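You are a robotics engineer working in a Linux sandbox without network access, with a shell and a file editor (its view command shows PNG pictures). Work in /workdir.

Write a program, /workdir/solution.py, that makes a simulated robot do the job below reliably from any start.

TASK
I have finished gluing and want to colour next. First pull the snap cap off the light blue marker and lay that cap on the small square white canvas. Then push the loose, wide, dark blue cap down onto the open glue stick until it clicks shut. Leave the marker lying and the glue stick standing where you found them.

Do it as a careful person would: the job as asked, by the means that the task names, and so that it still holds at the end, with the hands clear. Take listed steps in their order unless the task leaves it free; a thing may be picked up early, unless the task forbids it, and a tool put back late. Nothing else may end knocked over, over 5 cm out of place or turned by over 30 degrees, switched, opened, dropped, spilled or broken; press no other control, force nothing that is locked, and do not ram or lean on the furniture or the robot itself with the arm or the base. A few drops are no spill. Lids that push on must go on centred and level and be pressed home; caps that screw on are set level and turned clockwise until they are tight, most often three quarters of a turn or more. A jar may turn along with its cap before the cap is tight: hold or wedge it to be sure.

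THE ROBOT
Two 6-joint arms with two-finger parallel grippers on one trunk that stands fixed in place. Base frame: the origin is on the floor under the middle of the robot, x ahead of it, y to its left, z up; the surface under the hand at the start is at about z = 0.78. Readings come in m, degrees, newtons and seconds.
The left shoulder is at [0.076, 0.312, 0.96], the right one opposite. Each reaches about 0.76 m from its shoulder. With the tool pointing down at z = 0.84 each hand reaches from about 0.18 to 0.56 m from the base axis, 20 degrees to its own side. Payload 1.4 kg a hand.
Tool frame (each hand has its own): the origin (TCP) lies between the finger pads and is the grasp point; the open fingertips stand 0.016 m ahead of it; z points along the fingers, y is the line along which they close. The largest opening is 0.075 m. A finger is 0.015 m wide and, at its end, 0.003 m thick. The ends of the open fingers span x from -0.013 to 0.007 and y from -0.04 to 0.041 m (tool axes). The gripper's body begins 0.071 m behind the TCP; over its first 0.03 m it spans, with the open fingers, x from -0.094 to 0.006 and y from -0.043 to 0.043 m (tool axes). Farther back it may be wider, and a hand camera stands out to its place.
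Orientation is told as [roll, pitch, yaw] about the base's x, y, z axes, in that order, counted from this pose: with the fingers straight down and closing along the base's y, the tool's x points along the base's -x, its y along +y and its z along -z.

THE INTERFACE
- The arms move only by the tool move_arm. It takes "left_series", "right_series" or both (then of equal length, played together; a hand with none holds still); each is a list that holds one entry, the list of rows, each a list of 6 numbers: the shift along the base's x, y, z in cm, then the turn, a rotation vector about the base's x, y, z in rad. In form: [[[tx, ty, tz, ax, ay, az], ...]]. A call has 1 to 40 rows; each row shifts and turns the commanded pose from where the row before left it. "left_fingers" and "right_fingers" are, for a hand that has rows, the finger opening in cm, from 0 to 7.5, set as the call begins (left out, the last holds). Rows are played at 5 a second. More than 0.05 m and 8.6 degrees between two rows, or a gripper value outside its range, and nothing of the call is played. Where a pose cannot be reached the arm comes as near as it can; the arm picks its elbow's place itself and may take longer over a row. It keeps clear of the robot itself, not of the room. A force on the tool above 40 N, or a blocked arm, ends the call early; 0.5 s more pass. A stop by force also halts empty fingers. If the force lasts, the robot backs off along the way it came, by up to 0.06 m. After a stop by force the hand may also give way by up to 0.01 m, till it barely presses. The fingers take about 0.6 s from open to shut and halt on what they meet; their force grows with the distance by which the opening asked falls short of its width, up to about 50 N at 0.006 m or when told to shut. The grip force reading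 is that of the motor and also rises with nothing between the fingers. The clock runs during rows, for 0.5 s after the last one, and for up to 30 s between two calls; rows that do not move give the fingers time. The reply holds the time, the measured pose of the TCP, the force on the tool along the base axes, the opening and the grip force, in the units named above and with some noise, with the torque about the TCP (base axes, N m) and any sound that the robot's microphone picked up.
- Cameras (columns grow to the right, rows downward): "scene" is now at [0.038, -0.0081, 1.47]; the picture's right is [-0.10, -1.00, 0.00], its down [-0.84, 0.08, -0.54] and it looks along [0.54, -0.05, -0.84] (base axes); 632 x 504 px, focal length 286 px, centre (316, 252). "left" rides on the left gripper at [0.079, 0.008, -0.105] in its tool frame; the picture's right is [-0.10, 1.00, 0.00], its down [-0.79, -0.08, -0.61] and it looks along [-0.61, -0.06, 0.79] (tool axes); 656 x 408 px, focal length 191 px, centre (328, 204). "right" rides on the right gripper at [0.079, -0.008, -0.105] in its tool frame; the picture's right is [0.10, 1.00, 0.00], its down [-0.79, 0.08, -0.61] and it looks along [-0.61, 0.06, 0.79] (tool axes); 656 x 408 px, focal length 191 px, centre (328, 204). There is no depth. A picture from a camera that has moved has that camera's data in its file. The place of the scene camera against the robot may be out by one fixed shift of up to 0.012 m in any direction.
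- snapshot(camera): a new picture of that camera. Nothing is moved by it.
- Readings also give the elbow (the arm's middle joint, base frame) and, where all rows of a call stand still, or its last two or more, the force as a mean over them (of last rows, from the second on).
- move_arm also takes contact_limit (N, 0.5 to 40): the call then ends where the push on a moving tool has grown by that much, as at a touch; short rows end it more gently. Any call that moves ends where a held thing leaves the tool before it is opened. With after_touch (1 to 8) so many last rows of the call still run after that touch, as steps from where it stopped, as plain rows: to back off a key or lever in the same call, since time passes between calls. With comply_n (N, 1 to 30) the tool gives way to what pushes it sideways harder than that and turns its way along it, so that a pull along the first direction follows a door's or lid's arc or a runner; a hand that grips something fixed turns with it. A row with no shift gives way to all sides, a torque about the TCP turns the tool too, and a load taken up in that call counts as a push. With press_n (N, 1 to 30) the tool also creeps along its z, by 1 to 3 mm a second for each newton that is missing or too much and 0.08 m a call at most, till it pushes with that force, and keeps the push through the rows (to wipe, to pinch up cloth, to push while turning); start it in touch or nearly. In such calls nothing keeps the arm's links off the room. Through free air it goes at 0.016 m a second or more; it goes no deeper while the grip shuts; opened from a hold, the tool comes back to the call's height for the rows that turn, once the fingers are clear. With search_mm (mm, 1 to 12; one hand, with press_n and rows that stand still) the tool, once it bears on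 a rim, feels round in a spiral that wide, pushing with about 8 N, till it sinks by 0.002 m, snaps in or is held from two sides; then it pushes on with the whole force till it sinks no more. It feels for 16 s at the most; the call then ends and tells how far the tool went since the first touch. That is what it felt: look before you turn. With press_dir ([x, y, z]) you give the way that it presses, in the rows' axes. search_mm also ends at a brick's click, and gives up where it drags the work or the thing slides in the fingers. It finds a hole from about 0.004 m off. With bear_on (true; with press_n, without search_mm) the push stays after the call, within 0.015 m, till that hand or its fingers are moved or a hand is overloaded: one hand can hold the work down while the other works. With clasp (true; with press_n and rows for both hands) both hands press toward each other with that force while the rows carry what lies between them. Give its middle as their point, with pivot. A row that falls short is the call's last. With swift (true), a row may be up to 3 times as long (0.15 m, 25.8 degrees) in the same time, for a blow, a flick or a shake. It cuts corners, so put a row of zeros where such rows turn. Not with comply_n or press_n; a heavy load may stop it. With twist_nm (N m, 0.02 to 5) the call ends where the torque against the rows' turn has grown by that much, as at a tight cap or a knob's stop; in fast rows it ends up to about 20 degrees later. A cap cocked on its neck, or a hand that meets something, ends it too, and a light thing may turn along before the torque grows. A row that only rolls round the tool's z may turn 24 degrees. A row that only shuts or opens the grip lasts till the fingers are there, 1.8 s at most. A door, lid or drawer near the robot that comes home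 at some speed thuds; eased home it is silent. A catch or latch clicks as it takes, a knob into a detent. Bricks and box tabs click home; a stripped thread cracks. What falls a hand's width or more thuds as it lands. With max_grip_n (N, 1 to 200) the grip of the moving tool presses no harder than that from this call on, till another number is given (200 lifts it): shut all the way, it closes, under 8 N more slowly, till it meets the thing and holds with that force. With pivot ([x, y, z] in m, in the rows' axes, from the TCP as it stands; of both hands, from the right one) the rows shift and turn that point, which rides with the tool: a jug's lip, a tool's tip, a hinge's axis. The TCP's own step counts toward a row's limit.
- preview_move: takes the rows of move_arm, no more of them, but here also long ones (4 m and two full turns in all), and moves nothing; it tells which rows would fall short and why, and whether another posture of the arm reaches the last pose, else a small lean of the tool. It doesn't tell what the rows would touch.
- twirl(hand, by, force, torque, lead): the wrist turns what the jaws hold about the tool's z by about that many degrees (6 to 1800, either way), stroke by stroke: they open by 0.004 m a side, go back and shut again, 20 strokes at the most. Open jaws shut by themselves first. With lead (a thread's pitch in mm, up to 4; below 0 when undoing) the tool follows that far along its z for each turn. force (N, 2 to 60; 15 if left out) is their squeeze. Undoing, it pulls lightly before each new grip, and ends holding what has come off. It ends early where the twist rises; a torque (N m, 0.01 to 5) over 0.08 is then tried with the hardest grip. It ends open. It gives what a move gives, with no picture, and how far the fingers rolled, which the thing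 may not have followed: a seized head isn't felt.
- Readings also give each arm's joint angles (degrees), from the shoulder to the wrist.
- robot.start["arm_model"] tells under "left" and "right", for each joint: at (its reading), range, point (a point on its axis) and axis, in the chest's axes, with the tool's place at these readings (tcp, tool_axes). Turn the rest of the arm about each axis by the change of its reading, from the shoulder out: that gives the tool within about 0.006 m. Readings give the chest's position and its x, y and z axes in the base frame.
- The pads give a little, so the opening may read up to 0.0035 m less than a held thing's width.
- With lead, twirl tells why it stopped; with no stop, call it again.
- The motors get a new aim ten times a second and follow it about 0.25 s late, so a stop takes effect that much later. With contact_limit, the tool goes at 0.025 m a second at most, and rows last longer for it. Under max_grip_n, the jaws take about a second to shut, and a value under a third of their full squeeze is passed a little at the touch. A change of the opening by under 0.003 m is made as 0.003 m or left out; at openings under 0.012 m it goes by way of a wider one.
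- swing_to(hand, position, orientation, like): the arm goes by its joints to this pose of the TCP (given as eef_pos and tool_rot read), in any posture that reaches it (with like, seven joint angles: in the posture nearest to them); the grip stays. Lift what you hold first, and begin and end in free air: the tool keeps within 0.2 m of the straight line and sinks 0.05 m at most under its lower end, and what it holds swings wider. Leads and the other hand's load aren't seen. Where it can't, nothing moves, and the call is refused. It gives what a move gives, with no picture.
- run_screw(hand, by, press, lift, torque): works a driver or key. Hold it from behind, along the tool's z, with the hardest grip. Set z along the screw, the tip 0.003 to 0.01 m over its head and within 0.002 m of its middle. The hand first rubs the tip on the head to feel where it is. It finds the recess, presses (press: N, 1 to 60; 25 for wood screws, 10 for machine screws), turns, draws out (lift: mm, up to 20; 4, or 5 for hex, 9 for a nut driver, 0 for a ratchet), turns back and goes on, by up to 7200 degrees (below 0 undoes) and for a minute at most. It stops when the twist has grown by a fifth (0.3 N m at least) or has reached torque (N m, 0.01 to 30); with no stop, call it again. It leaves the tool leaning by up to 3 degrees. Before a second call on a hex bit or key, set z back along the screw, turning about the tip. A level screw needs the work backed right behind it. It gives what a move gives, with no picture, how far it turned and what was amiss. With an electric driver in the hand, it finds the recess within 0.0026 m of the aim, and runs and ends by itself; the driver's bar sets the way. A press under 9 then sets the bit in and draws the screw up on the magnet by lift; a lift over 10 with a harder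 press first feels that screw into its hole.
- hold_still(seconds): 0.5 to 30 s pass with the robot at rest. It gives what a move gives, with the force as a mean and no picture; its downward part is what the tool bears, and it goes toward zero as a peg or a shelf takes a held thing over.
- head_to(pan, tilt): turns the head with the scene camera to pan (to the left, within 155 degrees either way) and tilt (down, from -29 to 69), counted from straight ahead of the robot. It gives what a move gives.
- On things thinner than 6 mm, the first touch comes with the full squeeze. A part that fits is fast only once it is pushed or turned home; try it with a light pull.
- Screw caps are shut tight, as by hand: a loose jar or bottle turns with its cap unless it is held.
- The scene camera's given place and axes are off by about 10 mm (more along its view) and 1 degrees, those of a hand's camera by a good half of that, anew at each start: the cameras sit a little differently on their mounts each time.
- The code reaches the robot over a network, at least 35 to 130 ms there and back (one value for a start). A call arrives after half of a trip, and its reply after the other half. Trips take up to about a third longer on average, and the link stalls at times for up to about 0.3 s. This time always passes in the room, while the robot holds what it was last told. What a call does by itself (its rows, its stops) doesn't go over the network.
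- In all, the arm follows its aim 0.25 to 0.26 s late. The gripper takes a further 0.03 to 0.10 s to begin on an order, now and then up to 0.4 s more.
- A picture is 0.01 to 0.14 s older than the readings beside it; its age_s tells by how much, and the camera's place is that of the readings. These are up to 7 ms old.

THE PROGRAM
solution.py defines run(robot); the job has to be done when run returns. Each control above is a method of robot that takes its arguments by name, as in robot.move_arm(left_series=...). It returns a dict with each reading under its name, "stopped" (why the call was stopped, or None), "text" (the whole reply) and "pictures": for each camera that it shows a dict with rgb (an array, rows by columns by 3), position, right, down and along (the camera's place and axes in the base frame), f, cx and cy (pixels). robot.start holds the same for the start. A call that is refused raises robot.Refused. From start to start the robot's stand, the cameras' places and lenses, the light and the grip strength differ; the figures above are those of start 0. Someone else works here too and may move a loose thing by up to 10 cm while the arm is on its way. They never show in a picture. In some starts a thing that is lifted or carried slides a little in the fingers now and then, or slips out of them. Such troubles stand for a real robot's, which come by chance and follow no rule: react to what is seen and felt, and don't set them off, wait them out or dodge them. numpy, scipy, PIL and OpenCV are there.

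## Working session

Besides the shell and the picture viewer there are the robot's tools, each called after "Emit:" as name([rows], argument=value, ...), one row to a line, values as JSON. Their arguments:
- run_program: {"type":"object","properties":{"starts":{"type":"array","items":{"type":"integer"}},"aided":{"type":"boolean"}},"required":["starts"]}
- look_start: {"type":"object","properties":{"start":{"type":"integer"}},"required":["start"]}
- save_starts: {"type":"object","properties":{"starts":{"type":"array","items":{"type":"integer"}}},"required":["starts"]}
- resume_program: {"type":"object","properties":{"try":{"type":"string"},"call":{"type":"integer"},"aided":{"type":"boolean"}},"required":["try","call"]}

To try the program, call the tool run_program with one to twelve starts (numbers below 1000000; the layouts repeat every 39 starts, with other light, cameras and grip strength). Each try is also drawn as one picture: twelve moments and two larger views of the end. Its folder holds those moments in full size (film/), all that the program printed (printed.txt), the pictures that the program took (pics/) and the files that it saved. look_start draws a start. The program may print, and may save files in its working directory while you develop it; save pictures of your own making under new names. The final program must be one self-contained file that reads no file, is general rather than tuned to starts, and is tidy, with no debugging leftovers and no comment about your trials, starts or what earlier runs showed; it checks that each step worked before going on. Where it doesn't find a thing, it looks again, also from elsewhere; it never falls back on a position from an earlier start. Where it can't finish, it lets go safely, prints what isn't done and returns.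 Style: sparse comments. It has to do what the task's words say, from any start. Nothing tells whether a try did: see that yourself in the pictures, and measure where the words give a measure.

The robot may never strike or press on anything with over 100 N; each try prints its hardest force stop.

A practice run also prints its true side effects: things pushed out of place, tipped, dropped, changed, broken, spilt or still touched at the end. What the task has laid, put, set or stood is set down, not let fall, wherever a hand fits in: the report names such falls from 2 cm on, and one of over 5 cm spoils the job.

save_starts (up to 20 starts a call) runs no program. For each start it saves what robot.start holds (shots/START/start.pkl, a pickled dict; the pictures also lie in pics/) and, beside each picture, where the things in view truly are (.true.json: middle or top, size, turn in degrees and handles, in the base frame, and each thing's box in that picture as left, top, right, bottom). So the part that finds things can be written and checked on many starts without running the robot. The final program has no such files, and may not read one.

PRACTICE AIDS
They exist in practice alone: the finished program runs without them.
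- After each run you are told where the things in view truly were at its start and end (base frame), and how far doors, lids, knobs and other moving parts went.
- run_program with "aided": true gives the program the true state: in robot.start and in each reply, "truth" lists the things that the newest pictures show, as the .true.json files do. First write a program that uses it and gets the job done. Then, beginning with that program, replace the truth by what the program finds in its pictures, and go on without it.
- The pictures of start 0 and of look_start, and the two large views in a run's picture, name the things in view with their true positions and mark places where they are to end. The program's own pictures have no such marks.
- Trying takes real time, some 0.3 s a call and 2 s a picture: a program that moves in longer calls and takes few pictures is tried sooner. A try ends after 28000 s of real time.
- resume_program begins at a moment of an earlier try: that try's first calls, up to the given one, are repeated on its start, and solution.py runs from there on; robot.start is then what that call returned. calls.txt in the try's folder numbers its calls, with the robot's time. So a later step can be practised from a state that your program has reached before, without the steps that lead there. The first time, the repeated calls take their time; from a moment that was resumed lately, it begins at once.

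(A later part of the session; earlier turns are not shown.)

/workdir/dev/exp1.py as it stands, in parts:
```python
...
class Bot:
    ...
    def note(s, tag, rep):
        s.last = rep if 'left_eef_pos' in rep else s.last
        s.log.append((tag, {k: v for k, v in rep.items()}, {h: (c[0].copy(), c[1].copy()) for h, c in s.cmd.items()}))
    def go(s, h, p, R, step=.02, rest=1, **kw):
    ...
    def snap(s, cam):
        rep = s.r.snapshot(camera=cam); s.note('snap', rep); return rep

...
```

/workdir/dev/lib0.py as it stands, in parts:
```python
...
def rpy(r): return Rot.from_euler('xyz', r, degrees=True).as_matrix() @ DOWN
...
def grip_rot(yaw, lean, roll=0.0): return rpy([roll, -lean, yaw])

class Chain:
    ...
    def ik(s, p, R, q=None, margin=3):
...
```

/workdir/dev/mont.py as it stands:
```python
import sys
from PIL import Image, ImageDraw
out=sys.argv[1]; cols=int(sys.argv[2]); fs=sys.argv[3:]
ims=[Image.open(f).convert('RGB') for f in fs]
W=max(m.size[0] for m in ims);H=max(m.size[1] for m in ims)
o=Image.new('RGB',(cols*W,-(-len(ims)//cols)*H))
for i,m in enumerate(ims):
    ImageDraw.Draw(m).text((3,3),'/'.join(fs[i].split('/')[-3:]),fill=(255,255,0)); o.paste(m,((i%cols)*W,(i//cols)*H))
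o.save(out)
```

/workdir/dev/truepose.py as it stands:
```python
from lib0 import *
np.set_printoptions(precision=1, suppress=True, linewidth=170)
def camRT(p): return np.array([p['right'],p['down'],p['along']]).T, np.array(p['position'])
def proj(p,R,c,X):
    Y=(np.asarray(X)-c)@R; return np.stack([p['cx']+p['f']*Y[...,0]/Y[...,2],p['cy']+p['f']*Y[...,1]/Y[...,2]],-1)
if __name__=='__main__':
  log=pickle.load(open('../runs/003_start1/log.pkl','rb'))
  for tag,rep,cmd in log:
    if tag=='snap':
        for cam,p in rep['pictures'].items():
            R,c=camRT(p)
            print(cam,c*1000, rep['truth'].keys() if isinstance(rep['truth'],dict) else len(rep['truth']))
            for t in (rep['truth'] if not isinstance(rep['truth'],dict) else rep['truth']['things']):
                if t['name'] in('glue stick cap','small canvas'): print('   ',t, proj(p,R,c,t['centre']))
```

View /workdir/view/a.png

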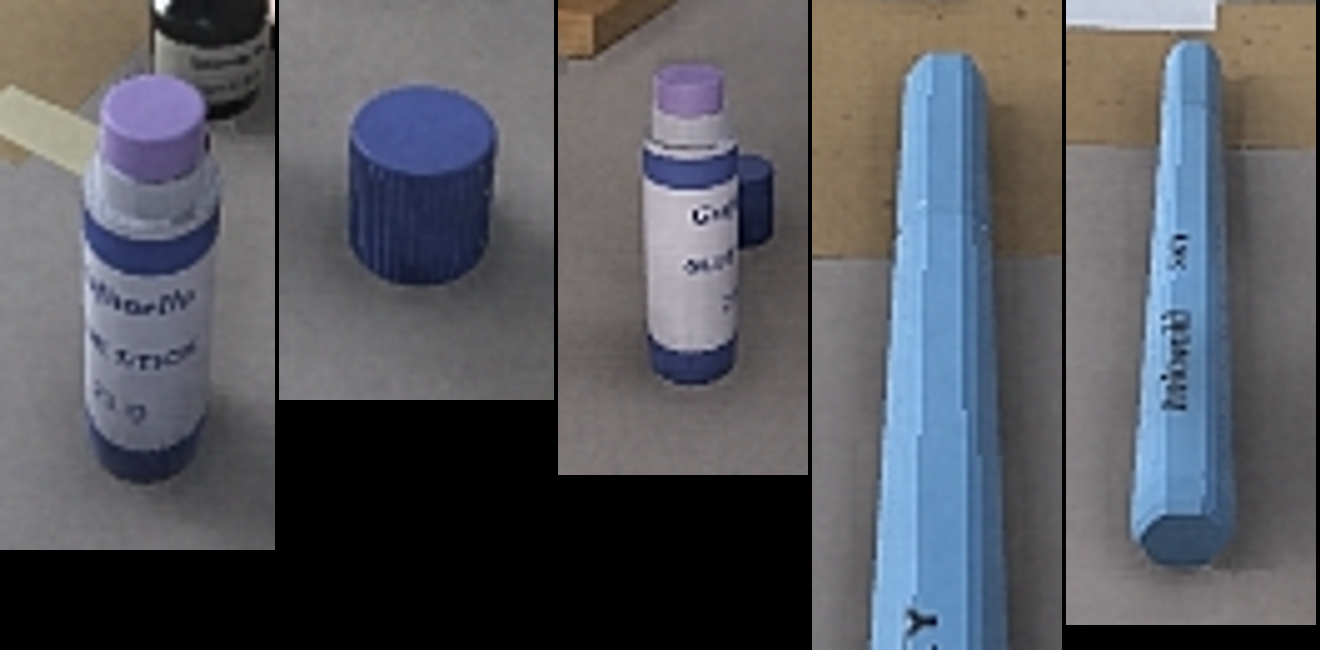

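```bash
cd /workdir/dev; python3 - <<'E'
s=open('exp1.py').read()
open('bot0.py','w').write(s[:s.index('def run')])
E
cat > exp2.py <<'E'
def run(robot):
    b = Bot(robot)
    b.log.append(('start', {k: v for k, v in robot.start.items()}, None))
    T = {t['name']: np.array(t['centre']) for t in robot.start['truth'] if not (t['name'].startswith('marker') and t['yaw'] != -90)}
    cv = T['small canvas']
    rng = np.random.default_rng(int(robot.start['left_eef_pos'][0] * 1e4))
    rep = robot.head_to(pan=5, tilt=52); b.note('head', rep)
    b.go('right', [.2, -.36, 1.0], grip_rot(0, 10), step=.03)
    b.go('left', [.2, .4, 1.0], grip_rot(0, 10), step=.03)
    b.snap('scene')
    for h in ('left', 'right'):
        ch = Chain(robot.start, h); n = 0
        while n < 22:
            if h == 'left':
                yaw = rng.uniform(-95, 10); p = cv + [rng.uniform(-.1, .1), rng.uniform(.0, .16), 0]
            else:
                yaw = rng.uniform(0, 95); p = cv + [rng.uniform(-.1, .12), rng.uniform(-.22, -.0), 0]
            p[2] = rng.uniform(.92, .98); R = grip_rot(yaw, rng.uniform(0, 35), rng.uniform(-8, 8))
            if ch.ik(p, R, margin=6)[1] > 1e-3: continue
            c = p + R @ [.079, 0, -.105]; d = cv - c
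            if d @ (R @ [-.61, 0, .79]) / np.linalg.norm(d) < .75: continue
            b.go(h, p, R, step=.03, rest=2); b.snap(h); n += 1
        b.go(h, [.2, .4 if h == 'left' else -.36, 1.0], grip_rot(0, 10), step=.03)
        for w in (7.5, 3, 0):
            b.go(h, *b.cmd[h], rest=4, **{h + '_fingers': w}); b.snap(h)
    pickle.dump(b.log, open('log.pkl', 'wb'))
E
cat lib0.py bot0.py exp2.py > ../solution.py; python3 -c "
import pickle
log=pickle.load(open('../runs/003_start1/log.pkl','rb'));print(type(log[0][1]['truth']))"
```

```text
<class 'list'>
```

Emit:
run_program(starts=[0,3,5], aided=true)

```text
start 0: the program ran to its end; ended at 133 s after 106 calls; force stops 0; side effects: none; picture: runs/004_start0/film.png
truly, at the start (base frame, m): marker middle [0.466, 0.25, 0.787], turned -90.0 degrees; glue stick middle [0.46, -0.02, 0.823], turned -90.0 degrees; glue stick cap middle [0.47, -0.1, 0.793], turned -90.0 degrees; small canvas middle [0.34, 0.12, 0.788], turned -90.0 degrees; ink bottle cap middle [0.568, 0.021, 0.829], turned -140.0 degrees; ink bottle middle [0.568, 0.021, 0.806], turned -140.0 degrees; marker cap middle [0.526, 0.25, 0.787], turned -90.0 degrees; burnisher middle [0.618, 0.555, 0.783], turned -3.0 degrees
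truly, at the end (base frame, m): marker middle [0.466, 0.25, 0.787], turned -90.0 degrees; glue stick middle [0.46, -0.02, 0.823], turned -90.0 degrees; small canvas middle [0.34, 0.12, 0.788], turned -90.0 degrees; marker cap middle [0.526, 0.25, 0.787], turned -90.0 degrees; glue stick cap middle [0.47, -0.1, 0.793], turned -90.0 degrees
truly, parts that move: press platen slides from 0 (shut) to 41 (open) mm: 0 at the start, 0 to 0 on the way, 0 at the end; screw handle turns from 0 (shut) to 360 (open) degrees: 0 at the start, 0 to 0 on the way, 0 at the end
.031 ] F [2.5, 1.5, 1.6] None []
right t 87.9 cmd [ 0.3263 -0.0279  0.9267] err mm [-3.4937  1.3502  2.0305] deg [0.6925 0.1327 0.0938] F [-3.9, -2.7, -1.2] None []
right t 89.9 cmd [ 0.3291 -0.0448  0.9681] err mm [-0.3452 -1.044  -6.4101] deg [-0.6507  0.32   -0.0579] F [0.9, 1.5, -1.3] None []
right t 93.2 cmd [ 0.3031 -0.0688  0.9223] err mm [ 0.1899 -0.1408  2.9747] deg [ 0.8648 -0.4805  0.1912] F [-0.7, -1.3, 0.1] None []
right t 95.7 cmd [ 0.3033 -0.0436  0.9364] err mm [-0.724  -1.4148 -2.6318] deg [-0.3838  0.1831 -0.1751] F [0.5, 2.1, -0.6] None []
right t 97.5 cmd [ 0.3988 -0.0233  0.9558] err mm [-1.8794 -1.5014  1.6349] deg [ 0.4583 -0.5551  0.52  ] F [-4.8, -2.4, -0.7] None []
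right t 99.8 cmd [ 0.3124 -0.0384  0.9455] err mm [ 1.2403 -0.8839 -3.1279] deg [-0.0618  0.8041 -0.6445] F [3.8, 2.4, 1.1] None []
right t 102.5 cmd [0.269  0.0636 0.9735] err mm [ 1.4638 -2.2853  0.9941] deg [ 0.4456 -0.3622  0.2106] F [-2.8, -3.9, -1.6] None []
right t 105.5 cmd [0.2736 0.1086 0.93  ] err mm [ 2.3602 -0.5074  7.452 ] deg [ 0.7997  0.0467 -0.469 ] F [0.0, -1.8, -0.2] None []
right t 108.4 cmd [ 0.4277 -0.0762  0.9667] err mm [-0.0437 -2.2526 -2.8858] deg [-0.5504  0.3913  0.1618] F [1.2, 1.5, 0.1] None []
right t 111.0 cmd [ 0.2643 -0.0892  0.9352] err mm [ 2.8168 -1.1518 -1.0133] deg [-0.2351 -0.0023 -0.065 ] F [1.8, 0.0, -0.3] None []
right t 113.5 cmd [ 0.3682 -0.0956  0.9293] err mm [-2.9063 -1.6264  2.5335] deg [-0.1348  0.0209 -0.1464] F [-2.7, -1.1, -0.5] None []
right t 116.6 cmd [ 0.2526 -0.0659  0.9731] err mm [-1.723  -0.7136  1.9624] deg [0.2256 0.1729 0.1201] F [-1.2, -3.4, -1.0] None []
right t 119.9 cmd [ 0.4484 -0.0953  0.9237] err mm [-1.6556  1.2493  2.6007] deg [ 0.0606 -0.6856 -0.1013] F [-4.6, -1.1, -0.3] None []
right t 122.4 cmd [ 0.2702 -0.0928  0.966 ] err mm [ 0.9506  2.7608 -0.1827] deg [0.5113 0.3811 0.331 ] F [2.3, 2.0, 1.4] None []
right t 124.6 cmd [ 0.4093 -0.0927  0.9511] err mm [-3.9709 -0.9596 -0.862 ] deg [-0.2649  0.3119  0.016 ] F [-3.4, -0.1, -0.7] None []
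right t 127.9 cmd [ 0.2  -0.36  1.  ] err mm [ 0.6  1.8 -0.6] deg [0.6894 0.1006 0.221 ] F [1.4, 1.3, -1.4] None []
right t 129.5 cmd [ 0.2  -0.36  1.  ] err mm [ 0.6  1.8 -0.5] deg [0.6894 0.1006 0.221 ] F [0.8, 1.1, -1.9] None []
right t 131.3 cmd [ 0.2  -0.36  1.  ] err mm [ 0.2  1.4 -0.5] deg [0.4922 0.2009 0.286 ] F [0.3, 0.9, -0.6] None []
right t 133.2 cmd [ 0.2  -0.36  1.  ] err mm [ 0.4  1.6 -0.4] deg [0.3935 0.201  0.3688] F [-0.3, 0.2, -1.0] None []

start 3: the program ran to its end; ended at 133 s after 106 calls; force stops 0; side effects: none; picture: runs/004_start3/film.png
truly, at the start (base frame, m): marker middle [0.516, 0.2, 0.787], turned -90.0 degrees; glue stick middle [0.51, -0.07, 0.823], turned -90.0 degrees; small canvas middle [0.39, 0.07, 0.788], turned -90.0 degrees; glue stick cap middle [0.52, -0.15, 0.793], turned -90.0 degrees; ink bottle cap middle [0.618, -0.028, 0.829], turned -140.0 degrees; ink bottle middle [0.618, -0.028, 0.806], turned -140.0 degrees
truly, at the end (base frame, m): marker middle [0.516, 0.2, 0.787], turned -90.0 degrees; glue stick middle [0.51, -0.07, 0.823], turned -90.0 degrees; glue stick cap middle [0.52, -0.15, 0.793], turned -90.0 degrees; small canvas middle [0.39, 0.07, 0.788], turned -90.0 degrees
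.1] None []
right t 87.0 cmd [ 0.383  -0.0019  0.9454] err mm [-0.1432 -1.6755  1.0987] deg [ 0.2012 -0.1338 -0.632 ] F [-2.5, -4.3, -1.4] None []
right t 90.2 cmd [ 0.3093 -0.1145  0.9624] err mm [-1.7003  3.1611 -1.7509] deg [-0.1187  0.2133  0.7866] F [1.6, 1.7, 0.1] None []
right t 93.1 cmd [ 0.3463 -0.0461  0.9354] err mm [-1.2363 -2.1362 -0.6553] deg [-0.2296  0.0007 -0.075 ] F [-3.6, -1.6, -2.1] None []
right t 95.4 cmd [ 0.481  -0.1096  0.9536] err mm [-1.0003 -0.553   0.5263] deg [-0.2693 -0.4065 -0.0371] F [-5.8, -1.8, -1.7] None []
right t 97.5 cmd [ 0.335  -0.1332  0.9598] err mm [ 1.6688 -0.2204 -3.2465] deg [0.3817 0.1953 0.3168] F [4.7, 1.4, 1.6] None []
right t 100.4 cmd [0.2945 0.0139 0.9696] err mm [-0.4322 -3.5588 -0.4599] deg [-0.0237  0.1881  0.3443] F [-2.0, -3.7, -1.7] None []
right t 102.1 cmd [ 0.3225 -0.0472  0.9436] err mm [-2.5477 -0.3293  0.3159] deg [ 0.1183 -0.8016 -0.4297] F [-2.4, -1.9, -1.0] None []
right t 105.2 cmd [ 0.3227 -0.087   0.9348] err mm [-2.1123  0.1013 -2.5421] deg [-0.6529  0.1914 -0.0465] F [1.9, 1.9, -0.6] None []
right t 108.5 cmd [ 0.3065 -0.0624  0.9435] err mm [-2.2398 -1.2751 -1.41  ] deg [ 0.3257 -0.2242  0.3192] F [-2.8, -2.6, -1.3] None []
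right t 111.5 cmd [0.3407 0.0163 0.954 ] err mm [-1.9112 -2.1312  0.8663] deg [ 0.2058 -0.4854 -0.7361] F [-3.8, -4.9, -2.0] None []
right t 113.8 cmd [ 0.3656 -0.1388  0.9215] err mm [-1.089  -2.5597 -1.5921] deg [-0.426   0.1271 -0.2356] F [3.3, 1.7, -0.1] None []
right t 116.1 cmd [ 0.2932 -0.0779  0.9581] err mm [-5.2925 -1.6421 -0.9569] deg [ 0.3866  0.2713 -0.4859] F [-3.3, -3.0, -2.4] None []
right t 119.0 cmd [ 0.3989 -0.1402  0.9779] err mm [-0.0905 -1.1257 -2.9066] deg [-0.3836  0.355   0.3704] F [3.9, 2.4, 1.2] None []
right t 121.8 cmd [ 0.3333 -0.0602  0.926 ] err mm [-1.2015 -2.795  -2.7103] deg [-0.1983  0.2125 -0.8306] F [3.2, 0.7, 0.5] None []
right t 124.1 cmd [ 0.4095 -0.0106  0.9269] err mm [-2.5641 -2.4424  1.6557] deg [ 0.2655 -0.2332  0.6383] F [-3.5, -2.2, -1.2] None []
right t 127.8 cmd [ 0.2  -0.36  1.  ] err mm [-2.5 -0.1 -0.6] deg [-0.2956  0.4    -0.0511] F [0.0, 1.9, -1.6] None []
right t 129.4 cmd [ 0.2  -0.36  1.  ] err mm [-2.5 -0.1 -0.5] deg [-0.2956  0.4    -0.0511] F [-0.5, 2.2, -2.0] None []
right t 131.3 cmd [ 0.2  -0.36  1.  ] err mm [-2.5  0.4 -0.4] deg [ 0.0005  0.3    -0.2   ] F [-0.5, 0.8, -1.2] None []
right t 133.2 cmd [ 0.2  -0.36  1.  ] err mm [-2.6  0.3 -0.2] deg [ 0.0003  0.2    -0.2   ] F [0.6, 1.8, -1.4] None []

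start 5: the program ran to its end; ended at 134 s after 106 calls; force stops 0; side effects: none; picture: runs/004_start5/film.png
truly, at the start (base frame, m): marker middle [0.566, 0.2, 0.787], turned -90.0 degrees; glue stick middle [0.56, -0.07, 0.823], turned -90.0 degrees; small canvas middle [0.44, 0.07, 0.788], turned -90.0 degrees; glue stick cap middle [0.57, -0.15, 0.793], turned -90.0 degrees; ink bottle cap middle [0.668, -0.029, 0.829], turned -140.0 degrees; ink bottle middle [0.668, -0.029, 0.806], turned -140.0 degrees
truly, at the end (base frame, m): marker middle [0.566, 0.2, 0.787], turned -90.0 degrees; glue stick middle [0.56, -0.07, 0.823], turned -90.0 degrees
 0.0335] F [5.1, 2.4, 1.1] None []
right t 89.9 cmd [0.3445 0.0139 0.9696] err mm [-0.2322  1.3412 -2.9599] deg [-0.3801  0.6377  0.2405] F [3.4, 3.6, 1.7] None []
right t 91.6 cmd [ 0.3725 -0.0472  0.9436] err mm [-2.9477  0.1707  2.9159] deg [ 0.1216 -0.486  -0.5121] F [-4.7, -3.3, -2.3] None []
right t 94.7 cmd [ 0.3727 -0.087   0.9348] err mm [-2.0123  1.2013 -3.1421] deg [-0.622   0.3751 -0.0721] F [2.9, 2.2, 1.0] None []
right t 98.0 cmd [ 0.3565 -0.0624  0.9435] err mm [-2.0398 -1.0751  1.89  ] deg [ 0.5182 -0.1893  0.3606] F [-2.7, -4.6, -1.1] None []
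right t 100.9 cmd [0.3907 0.0163 0.954 ] err mm [-0.3112 -1.6312  4.4663] deg [ 0.5714 -0.6477 -0.7373] F [-4.7, -5.2, -1.9] None []
right t 103.2 cmd [ 0.4156 -0.1388  0.9215] err mm [-2.589   0.6403 -3.4921] deg [-0.5832  0.5947 -0.4488] F [4.2, 2.4, 1.4] None []
right t 105.5 cmd [ 0.3432 -0.0779  0.9581] err mm [-1.1925 -0.6421  2.5431] deg [ 0.4752 -0.0321 -0.6037] F [-4.2, -4.0, -0.6] None []
right t 108.5 cmd [ 0.4489 -0.1402  0.9779] err mm [-0.8905 -0.3257 -3.7066] deg [-0.7739  0.4664  0.1478] F [4.8, 1.4, 2.0] None []
right t 111.2 cmd [ 0.3833 -0.0602  0.926 ] err mm [-0.0015 -1.795  -1.0103] deg [-0.591   0.3292 -0.6829] F [2.7, 0.3, 0.6] None []
right t 113.5 cmd [ 0.4595 -0.0106  0.9269] err mm [-0.7641 -1.8424  2.4557] deg [ 0.4055 -0.3761  0.4384] F [-5.5, -4.0, -1.3] None []
right t 115.8 cmd [ 0.3617 -0.1409  0.9715] err mm [0.0383 4.6682 0.8547] deg [-0.2137 -0.0841 -0.1941] F [3.6, 2.8, 0.3] None []
right t 118.1 cmd [ 0.3981 -0.1164  0.9694] err mm [-2.8042  0.7208  3.6478] deg [ 0.5247 -0.2417  0.1107] F [-3.3, -2.9, -1.4] None []
right t 120.4 cmd [0.3763 0.0476 0.9659] err mm [-0.0483  1.0691 -3.7656] deg [-0.5326  0.6625 -0.7778] F [3.9, 3.0, 1.4] None []
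right t 123.2 cmd [ 0.4651 -0.1313  0.9266] err mm [-2.3038  3.0537  4.3345] deg [ 0.3868 -0.349   0.3196] F [-6.5, -2.3, -2.0] None []
right t 125.3 cmd [ 0.345  -0.0935  0.9544] err mm [-3.0219  1.1479 -3.0165] deg [-0.0492  0.6415  0.1222] F [3.5, 2.5, 1.1] None []
right t 128.4 cmd [ 0.2  -0.36  1.  ] err mm [-2.2  2.4 -3.1] deg [-0.2962  0.5997  0.0495] F [0.4, 1.6, -3.0] None []
right t 130.0 cmd [ 0.2  -0.36  1.  ] err mm [-2.2  2.4 -3. ] deg [-0.2957  0.6    -0.0505] F [0.1, 1.5, -1.3] None []
right t 132.1 cmd [ 0.2  -0.36  1.  ] err mm [-1.7  2.1 -1.7] deg [0.  0.3 0. ] F [-0.3, 0.5, -2.8] None []
right t 134.0 cmd [ 0.2  -0.36  1.  ] err mm [-1.8  2.  -1.4] deg [-0.0983  0.2001 -0.1172] F [0.5, 1.8, -0.6] None []
```

```bash
cd /workdir; A=($(ls runs/004_start0/pics/*right.png)); B=($(ls runs/004_start3/pics/*right.png)); C=($(ls runs/004_start5/pics/*left.png)); D=($(ls runs/004_start3/pics/*left.png));  python3 dev/mont.py view/a.png 2 ${A[3]} ${B[4]} ${C[3]} ${D[5]} ${A[-2]} ${B[-1]}
```

```text
(no output)
```

View /workdir/view/a.png

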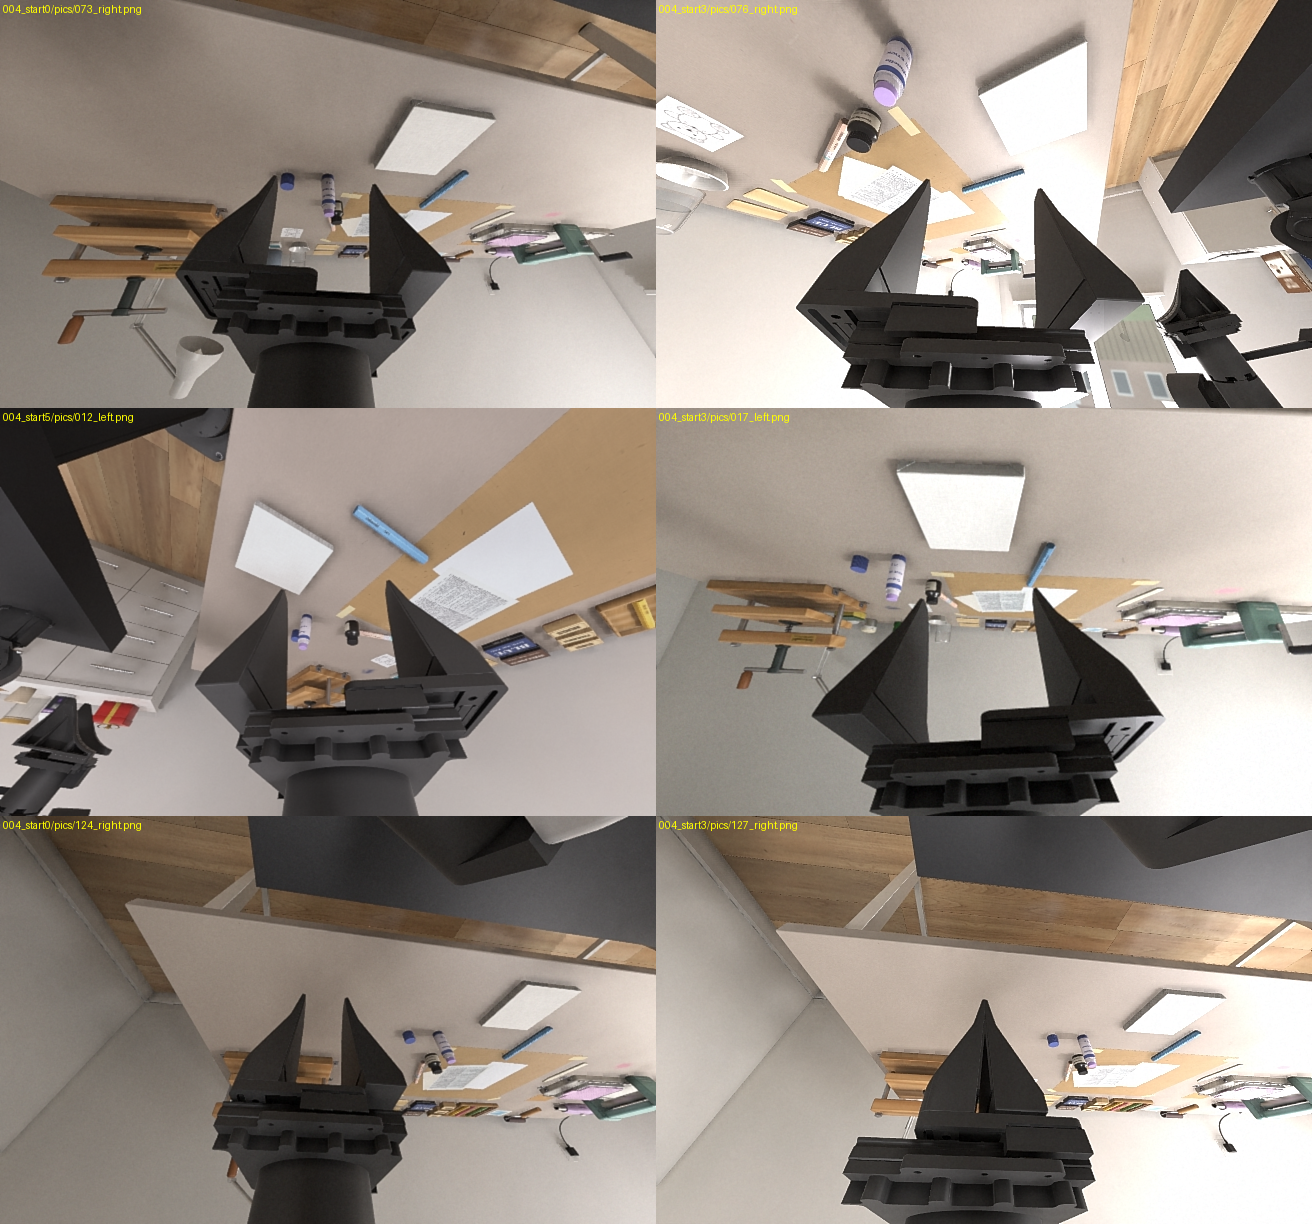

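```bash
cd /workdir/dev; python3 - <<'E'
from truepose import *
for s in range(0,39,2):
    st=pickle.load(open(f'../shots/{s}/start.pkl','rb')); o=[]
    for h in ('left','right'):
        p=st['pictures'][h]; R,c=camRT(p); T=rpy(st[h+'_tool_rot']); t=np.array(st[h+'_eef_pos'])
        o+= [T.T@(c-t)*1000, (T.T@R[:,2])*100, p['f'],p['rgb'].shape[:2]]
    print(s,*o, st['pictures']['scene']['rgb'].shape[:2], np.array(st['pictures']['scene']['position'])*1000)
E
```

```text
0 [  79.3    7.  -105.3] [-60.9  -6.1  79. ] 190.8 (408, 656) [  79.9   -9.1 -105.6] [-61.    5.8  79. ] 190.8 (408, 656) (504, 632) [  38.    -8.1 1470. ]
2 [  79.6    7.5 -105.1] [-60.9  -6.   79. ] 190.8 (408, 656) [  80.4   -7.8 -105.4] [-61.1   6.   79. ] 190.8 (408, 656) (504, 632) [  22.8  -15.2 1458.3]
4 [  79.5    8.2 -104.9] [-60.9  -6.1  79.1] 190.8 (408, 656) [  79.6   -6.7 -105.5] [-60.9   5.9  79.1] 190.8 (408, 656) (504, 632) [  31.5   -8.1 1464. ]
6 [  79.2    7.  -105. ] [-60.8  -5.9  79.2] 190.8 (408, 656) [  79.8   -8.8 -105.3] [-60.8   6.   79.1] 190.8 (408, 656) (504, 632) [  19.    11.3 1455.1]
8 [  79.5    7.3 -104.7] [-60.9  -6.   79.1] 190.8 (408, 656) [  79.7   -8.4 -105.6] [-60.9   5.9  79.1] 190.8 (408, 656) (504, 632) [  32.1   -9.3 1464.7]
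10 [  78.8    7.9 -105. ] [-60.9  -5.8  79.1] 190.8 (408, 656) [  78.2   -7.  -105.5] [-60.9   6.1  79.1] 190.8 (408, 656) (504, 632) [  51.    13.5 1486.1]
12 [  78.8    8.  -104.9] [-60.7  -5.9  79.2] 190.8 (408, 656) [  78.4   -7.4 -105.1] [-60.8   6.   79.2] 190.8 (408, 656) (504, 632) [  32.3   37.8 1472.6]
14 [  79.     7.6 -104.8] [-61.1  -6.2  78.9] 190.8 (408, 656) [  78.8   -8.3 -105.5] [-61.    5.8  79.1] 190.8 (408, 656) (504, 632) [  42.3  -21.7 1477.2]
16 [  79.6    7.4 -104.8] [-60.9  -6.1  79.1] 190.8 (408, 656) [  80.3   -8.3 -105.3] [-61.    5.9  79. ] 190.8 (408, 656) (504, 632) [  50.   -11.  1484.4]
18 [  78.8    7.7 -104.9] [-61.  -6.  79.] 190.8 (408, 656) [  78.5   -8.5 -105.3] [-60.9   5.9  79.1] 190.8 (408, 656) (504, 632) [  32.8   27.1 1469. ]
20 [  79.4    7.2 -104.8] [-60.9  -5.9  79.1] 190.8 (408, 656) [  80.    -8.4 -105.3] [-60.9   5.9  79.1] 190.8 (408, 656) (504, 632) [  32.    36.8 1471.9]
22 [  79.2    7.  -104.8] [-60.7  -5.9  79.2] 190.8 (408, 656) [  79.4   -9.2 -105.5] [-60.7   6.1  79.2] 190.8 (408, 656) (504, 632) [  17.9  -15.4 1454.9]
24 [  78.9    7.5 -104.7] [-61.   -6.1  79. ] 190.8 (408, 656) [  78.9   -8.7 -105.4] [-61.    5.9  79. ] 190.8 (408, 656) (504, 632) [  19.2  -10.3 1455.1]
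26 [  80.     7.5 -104.6] [-60.9  -6.   79.1] 190.8 (408, 656) [  80.5   -7.7 -105.7] [-60.8   5.9  79.1] 190.8 (408, 656) (504, 632) [  48.6   17.6 1483.8]
28 [  78.7    7.9 -104.8] [-61.   -6.1  79. ] 190.8 (408, 656) [  78.2   -7.7 -105.1] [-60.9   5.9  79.1] 190.8 (408, 656) (504, 632) [  21.1   21.9 1458.2]
30 [  79.9    8.1 -104.7] [-60.9  -5.9  79.1] 190.8 (408, 656) [  80.5   -7.3 -105.7] [-60.8   6.1  79.1] 190.8 (408, 656) (504, 632) [  29.1   -5.2 1462. ]
32 [  79.4    7.1 -105. ] [-61.   -5.8  79. ] 190.8 (408, 656) [  79.9   -8.8 -105.3] [-60.9   6.2  79. ] 190.8 (408, 656) (504, 632) [  44.2  -22.  1479.4]
34 [  79.6    7.6 -104.9] [-60.9  -5.8  79.1] 190.8 (408, 656) [  80.5   -7.4 -105.2] [-61.   6.  79.] 190.8 (408, 656) (504, 632) [  43.6   22.4 1478.8]
36 [  79.6    7.5 -104.6] [-60.9  -6.   79.1] 190.8 (408, 656) [  80.    -7.7 -105.1] [-60.9   5.9  79.1] 190.8 (408, 656) (504, 632) [  44.1   32.9 1483.4]
38 [  78.6    7.3 -104.8] [-60.9  -5.9  79.1] 190.8 (408, 656) [  77.4   -8.3 -104.6] [-60.9   6.   79.1] 190.8 (408, 656) (504, 632) [  45.4   32.9 1485. ]
```

```bash
cd /workdir/dev; python3 - <<'E'
from truepose import *
from PIL import Image
tiles=[]
for s in range(39):
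    st=pickle.load(open(f'../shots/{s}/start.pkl','rb'))
    tr=json.load(open(f'../shots/{s}/pics/000_right.true.json'))['things']
    im=st['pictures']['right']['rgb']
    tiles.append(cv2.resize(im[110:260,240:500][::-1,::-1],None,fx=1,fy=1))
tiles.append(tiles[0]*0)
o=np.vstack([np.hstack(tiles[i:i+5]) for i in range(0,40,5)])
Image.fromarray(o).save('../view/a.png')
E
```

```text
(no output)
```

View /workdir/view/a.png

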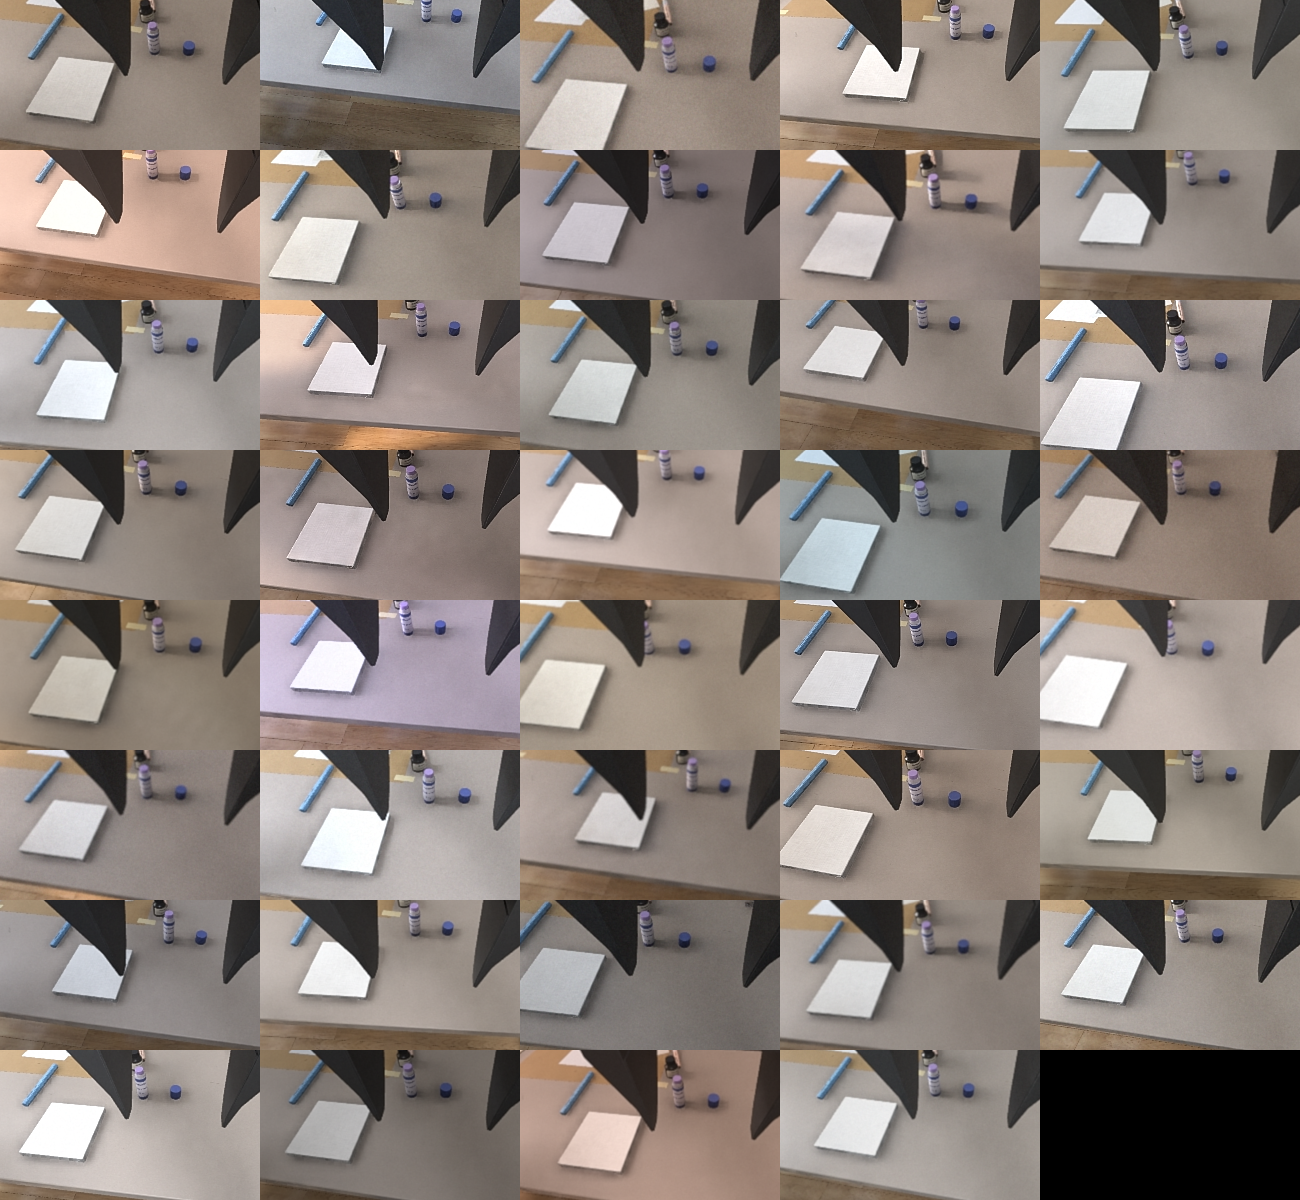

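```bash
cd /workdir/dev; cat > vis0.py <<'E'
from lib0 import *
from scipy import ndimage as ndi
np.set_printoptions(precision=2, suppress=True, linewidth=170)
TZ=.78
class View:
    def __init__(s,pic):
        im=pic['rgb'].astype(np.float32); s.raw=pic['rgb']
        s.R=np.array([pic['right'],pic['down'],pic['along']]).T; s.c=np.array(pic['position'],float)
        s.f=pic['f']; s.cc=np.array([pic['cx'],pic['cy']])-.5
        px=cv2.blur(im,(3,3))[::4,::4].reshape(-1,3); px=px[(px.min(1)>60)&(px.max(1)<245)]
        ch=np.log(px[:,[0,2]]/px[:,[1]]); m=np.median(ch,0)
        for r in (.12,.08,.06,.06):
            m=ch[np.linalg.norm(ch-m,axis=1)<r].mean(0)
        s.wb=m
        s.im=im*np.exp([-m[0],0,-m[1]]).astype(np.float32)
        b=cv2.GaussianBlur(s.im,(0,0),.7); r,g,b=b[...,0],b[...,1],b[...,2]
        sat=(b-np.minimum(r,g))/(b+25); hue=(g-r)/np.maximum(b-np.minimum(r,g),1)
        s.sat,s.hue=sat,hue
        s.mask={'sky':(sat>.2)&(hue>.36)&(hue<.95)&(b>60),'navy':(sat>.27)&(hue>-.1)&(hue<.36),'lilac':(sat>.13)&(hue<-.15)&(hue>-.95)&(b>80)}
    def proj(s,X,R=None,c=None):
        R=s.R if R is None else R; c=s.c if c is None else c
        Y=(np.asarray(X)-c)@R; return s.cc+s.f*Y[...,:2]/np.maximum(Y[...,2:],1e-3)
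    def ray(s,u,R=None):
        R=s.R if R is None else R
        u=(np.asarray(u,float)-s.cc)/s.f; d=np.concatenate([u,np.ones_like(u[...,:1])],-1)@R.T
        return d/np.linalg.norm(d,axis=-1,keepdims=True)
def load(run):
    log=pickle.load(open(f'../runs/{run}/log.pkl','rb')); out=[]; last=None; prev=None
    for tag,rep,cmd in log:
        if 'left_eef_pos' in rep: prev,last=last,rep
        if tag=='snap':
            cam=list(rep['pictures'])[0]; out.append((cam,rep['pictures'][cam],last,prev))
    return log[0][1],out
if __name__=='__main__':
    from PIL import Image
    tiles=[]
    for s in (1,5,14,18,19,21,22,32,37):
        st=pickle.load(open(f'../shots/{s}/start.pkl','rb'))
        for cam in ('right','scene'):
            v=View(st['pictures'][cam]); o=np.clip(v.im,0,255).astype(np.uint8)
            o[v.mask['sky']]=(0,255,255);o[v.mask['navy']]=(255,0,0);o[v.mask['lilac']]=(255,0,255)
            tr={t['name']:t for t in json.load(open(f'../shots/{s}/pics/000_right.true.json'))['things']}
            u=v.proj(np.array(tr['small canvas']['centre'])+[.12,-.02,0]).astype(int)
            tiles.append(o[u[1]-90:u[1]+90,u[0]-105:u[0]+105])
    Image.fromarray(np.vstack([np.hstack(tiles[i:i+6]) for i in range(0,18,6)])).save('../view/a.png')
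E
python3 vis0.py
```

```text
(no output)
```

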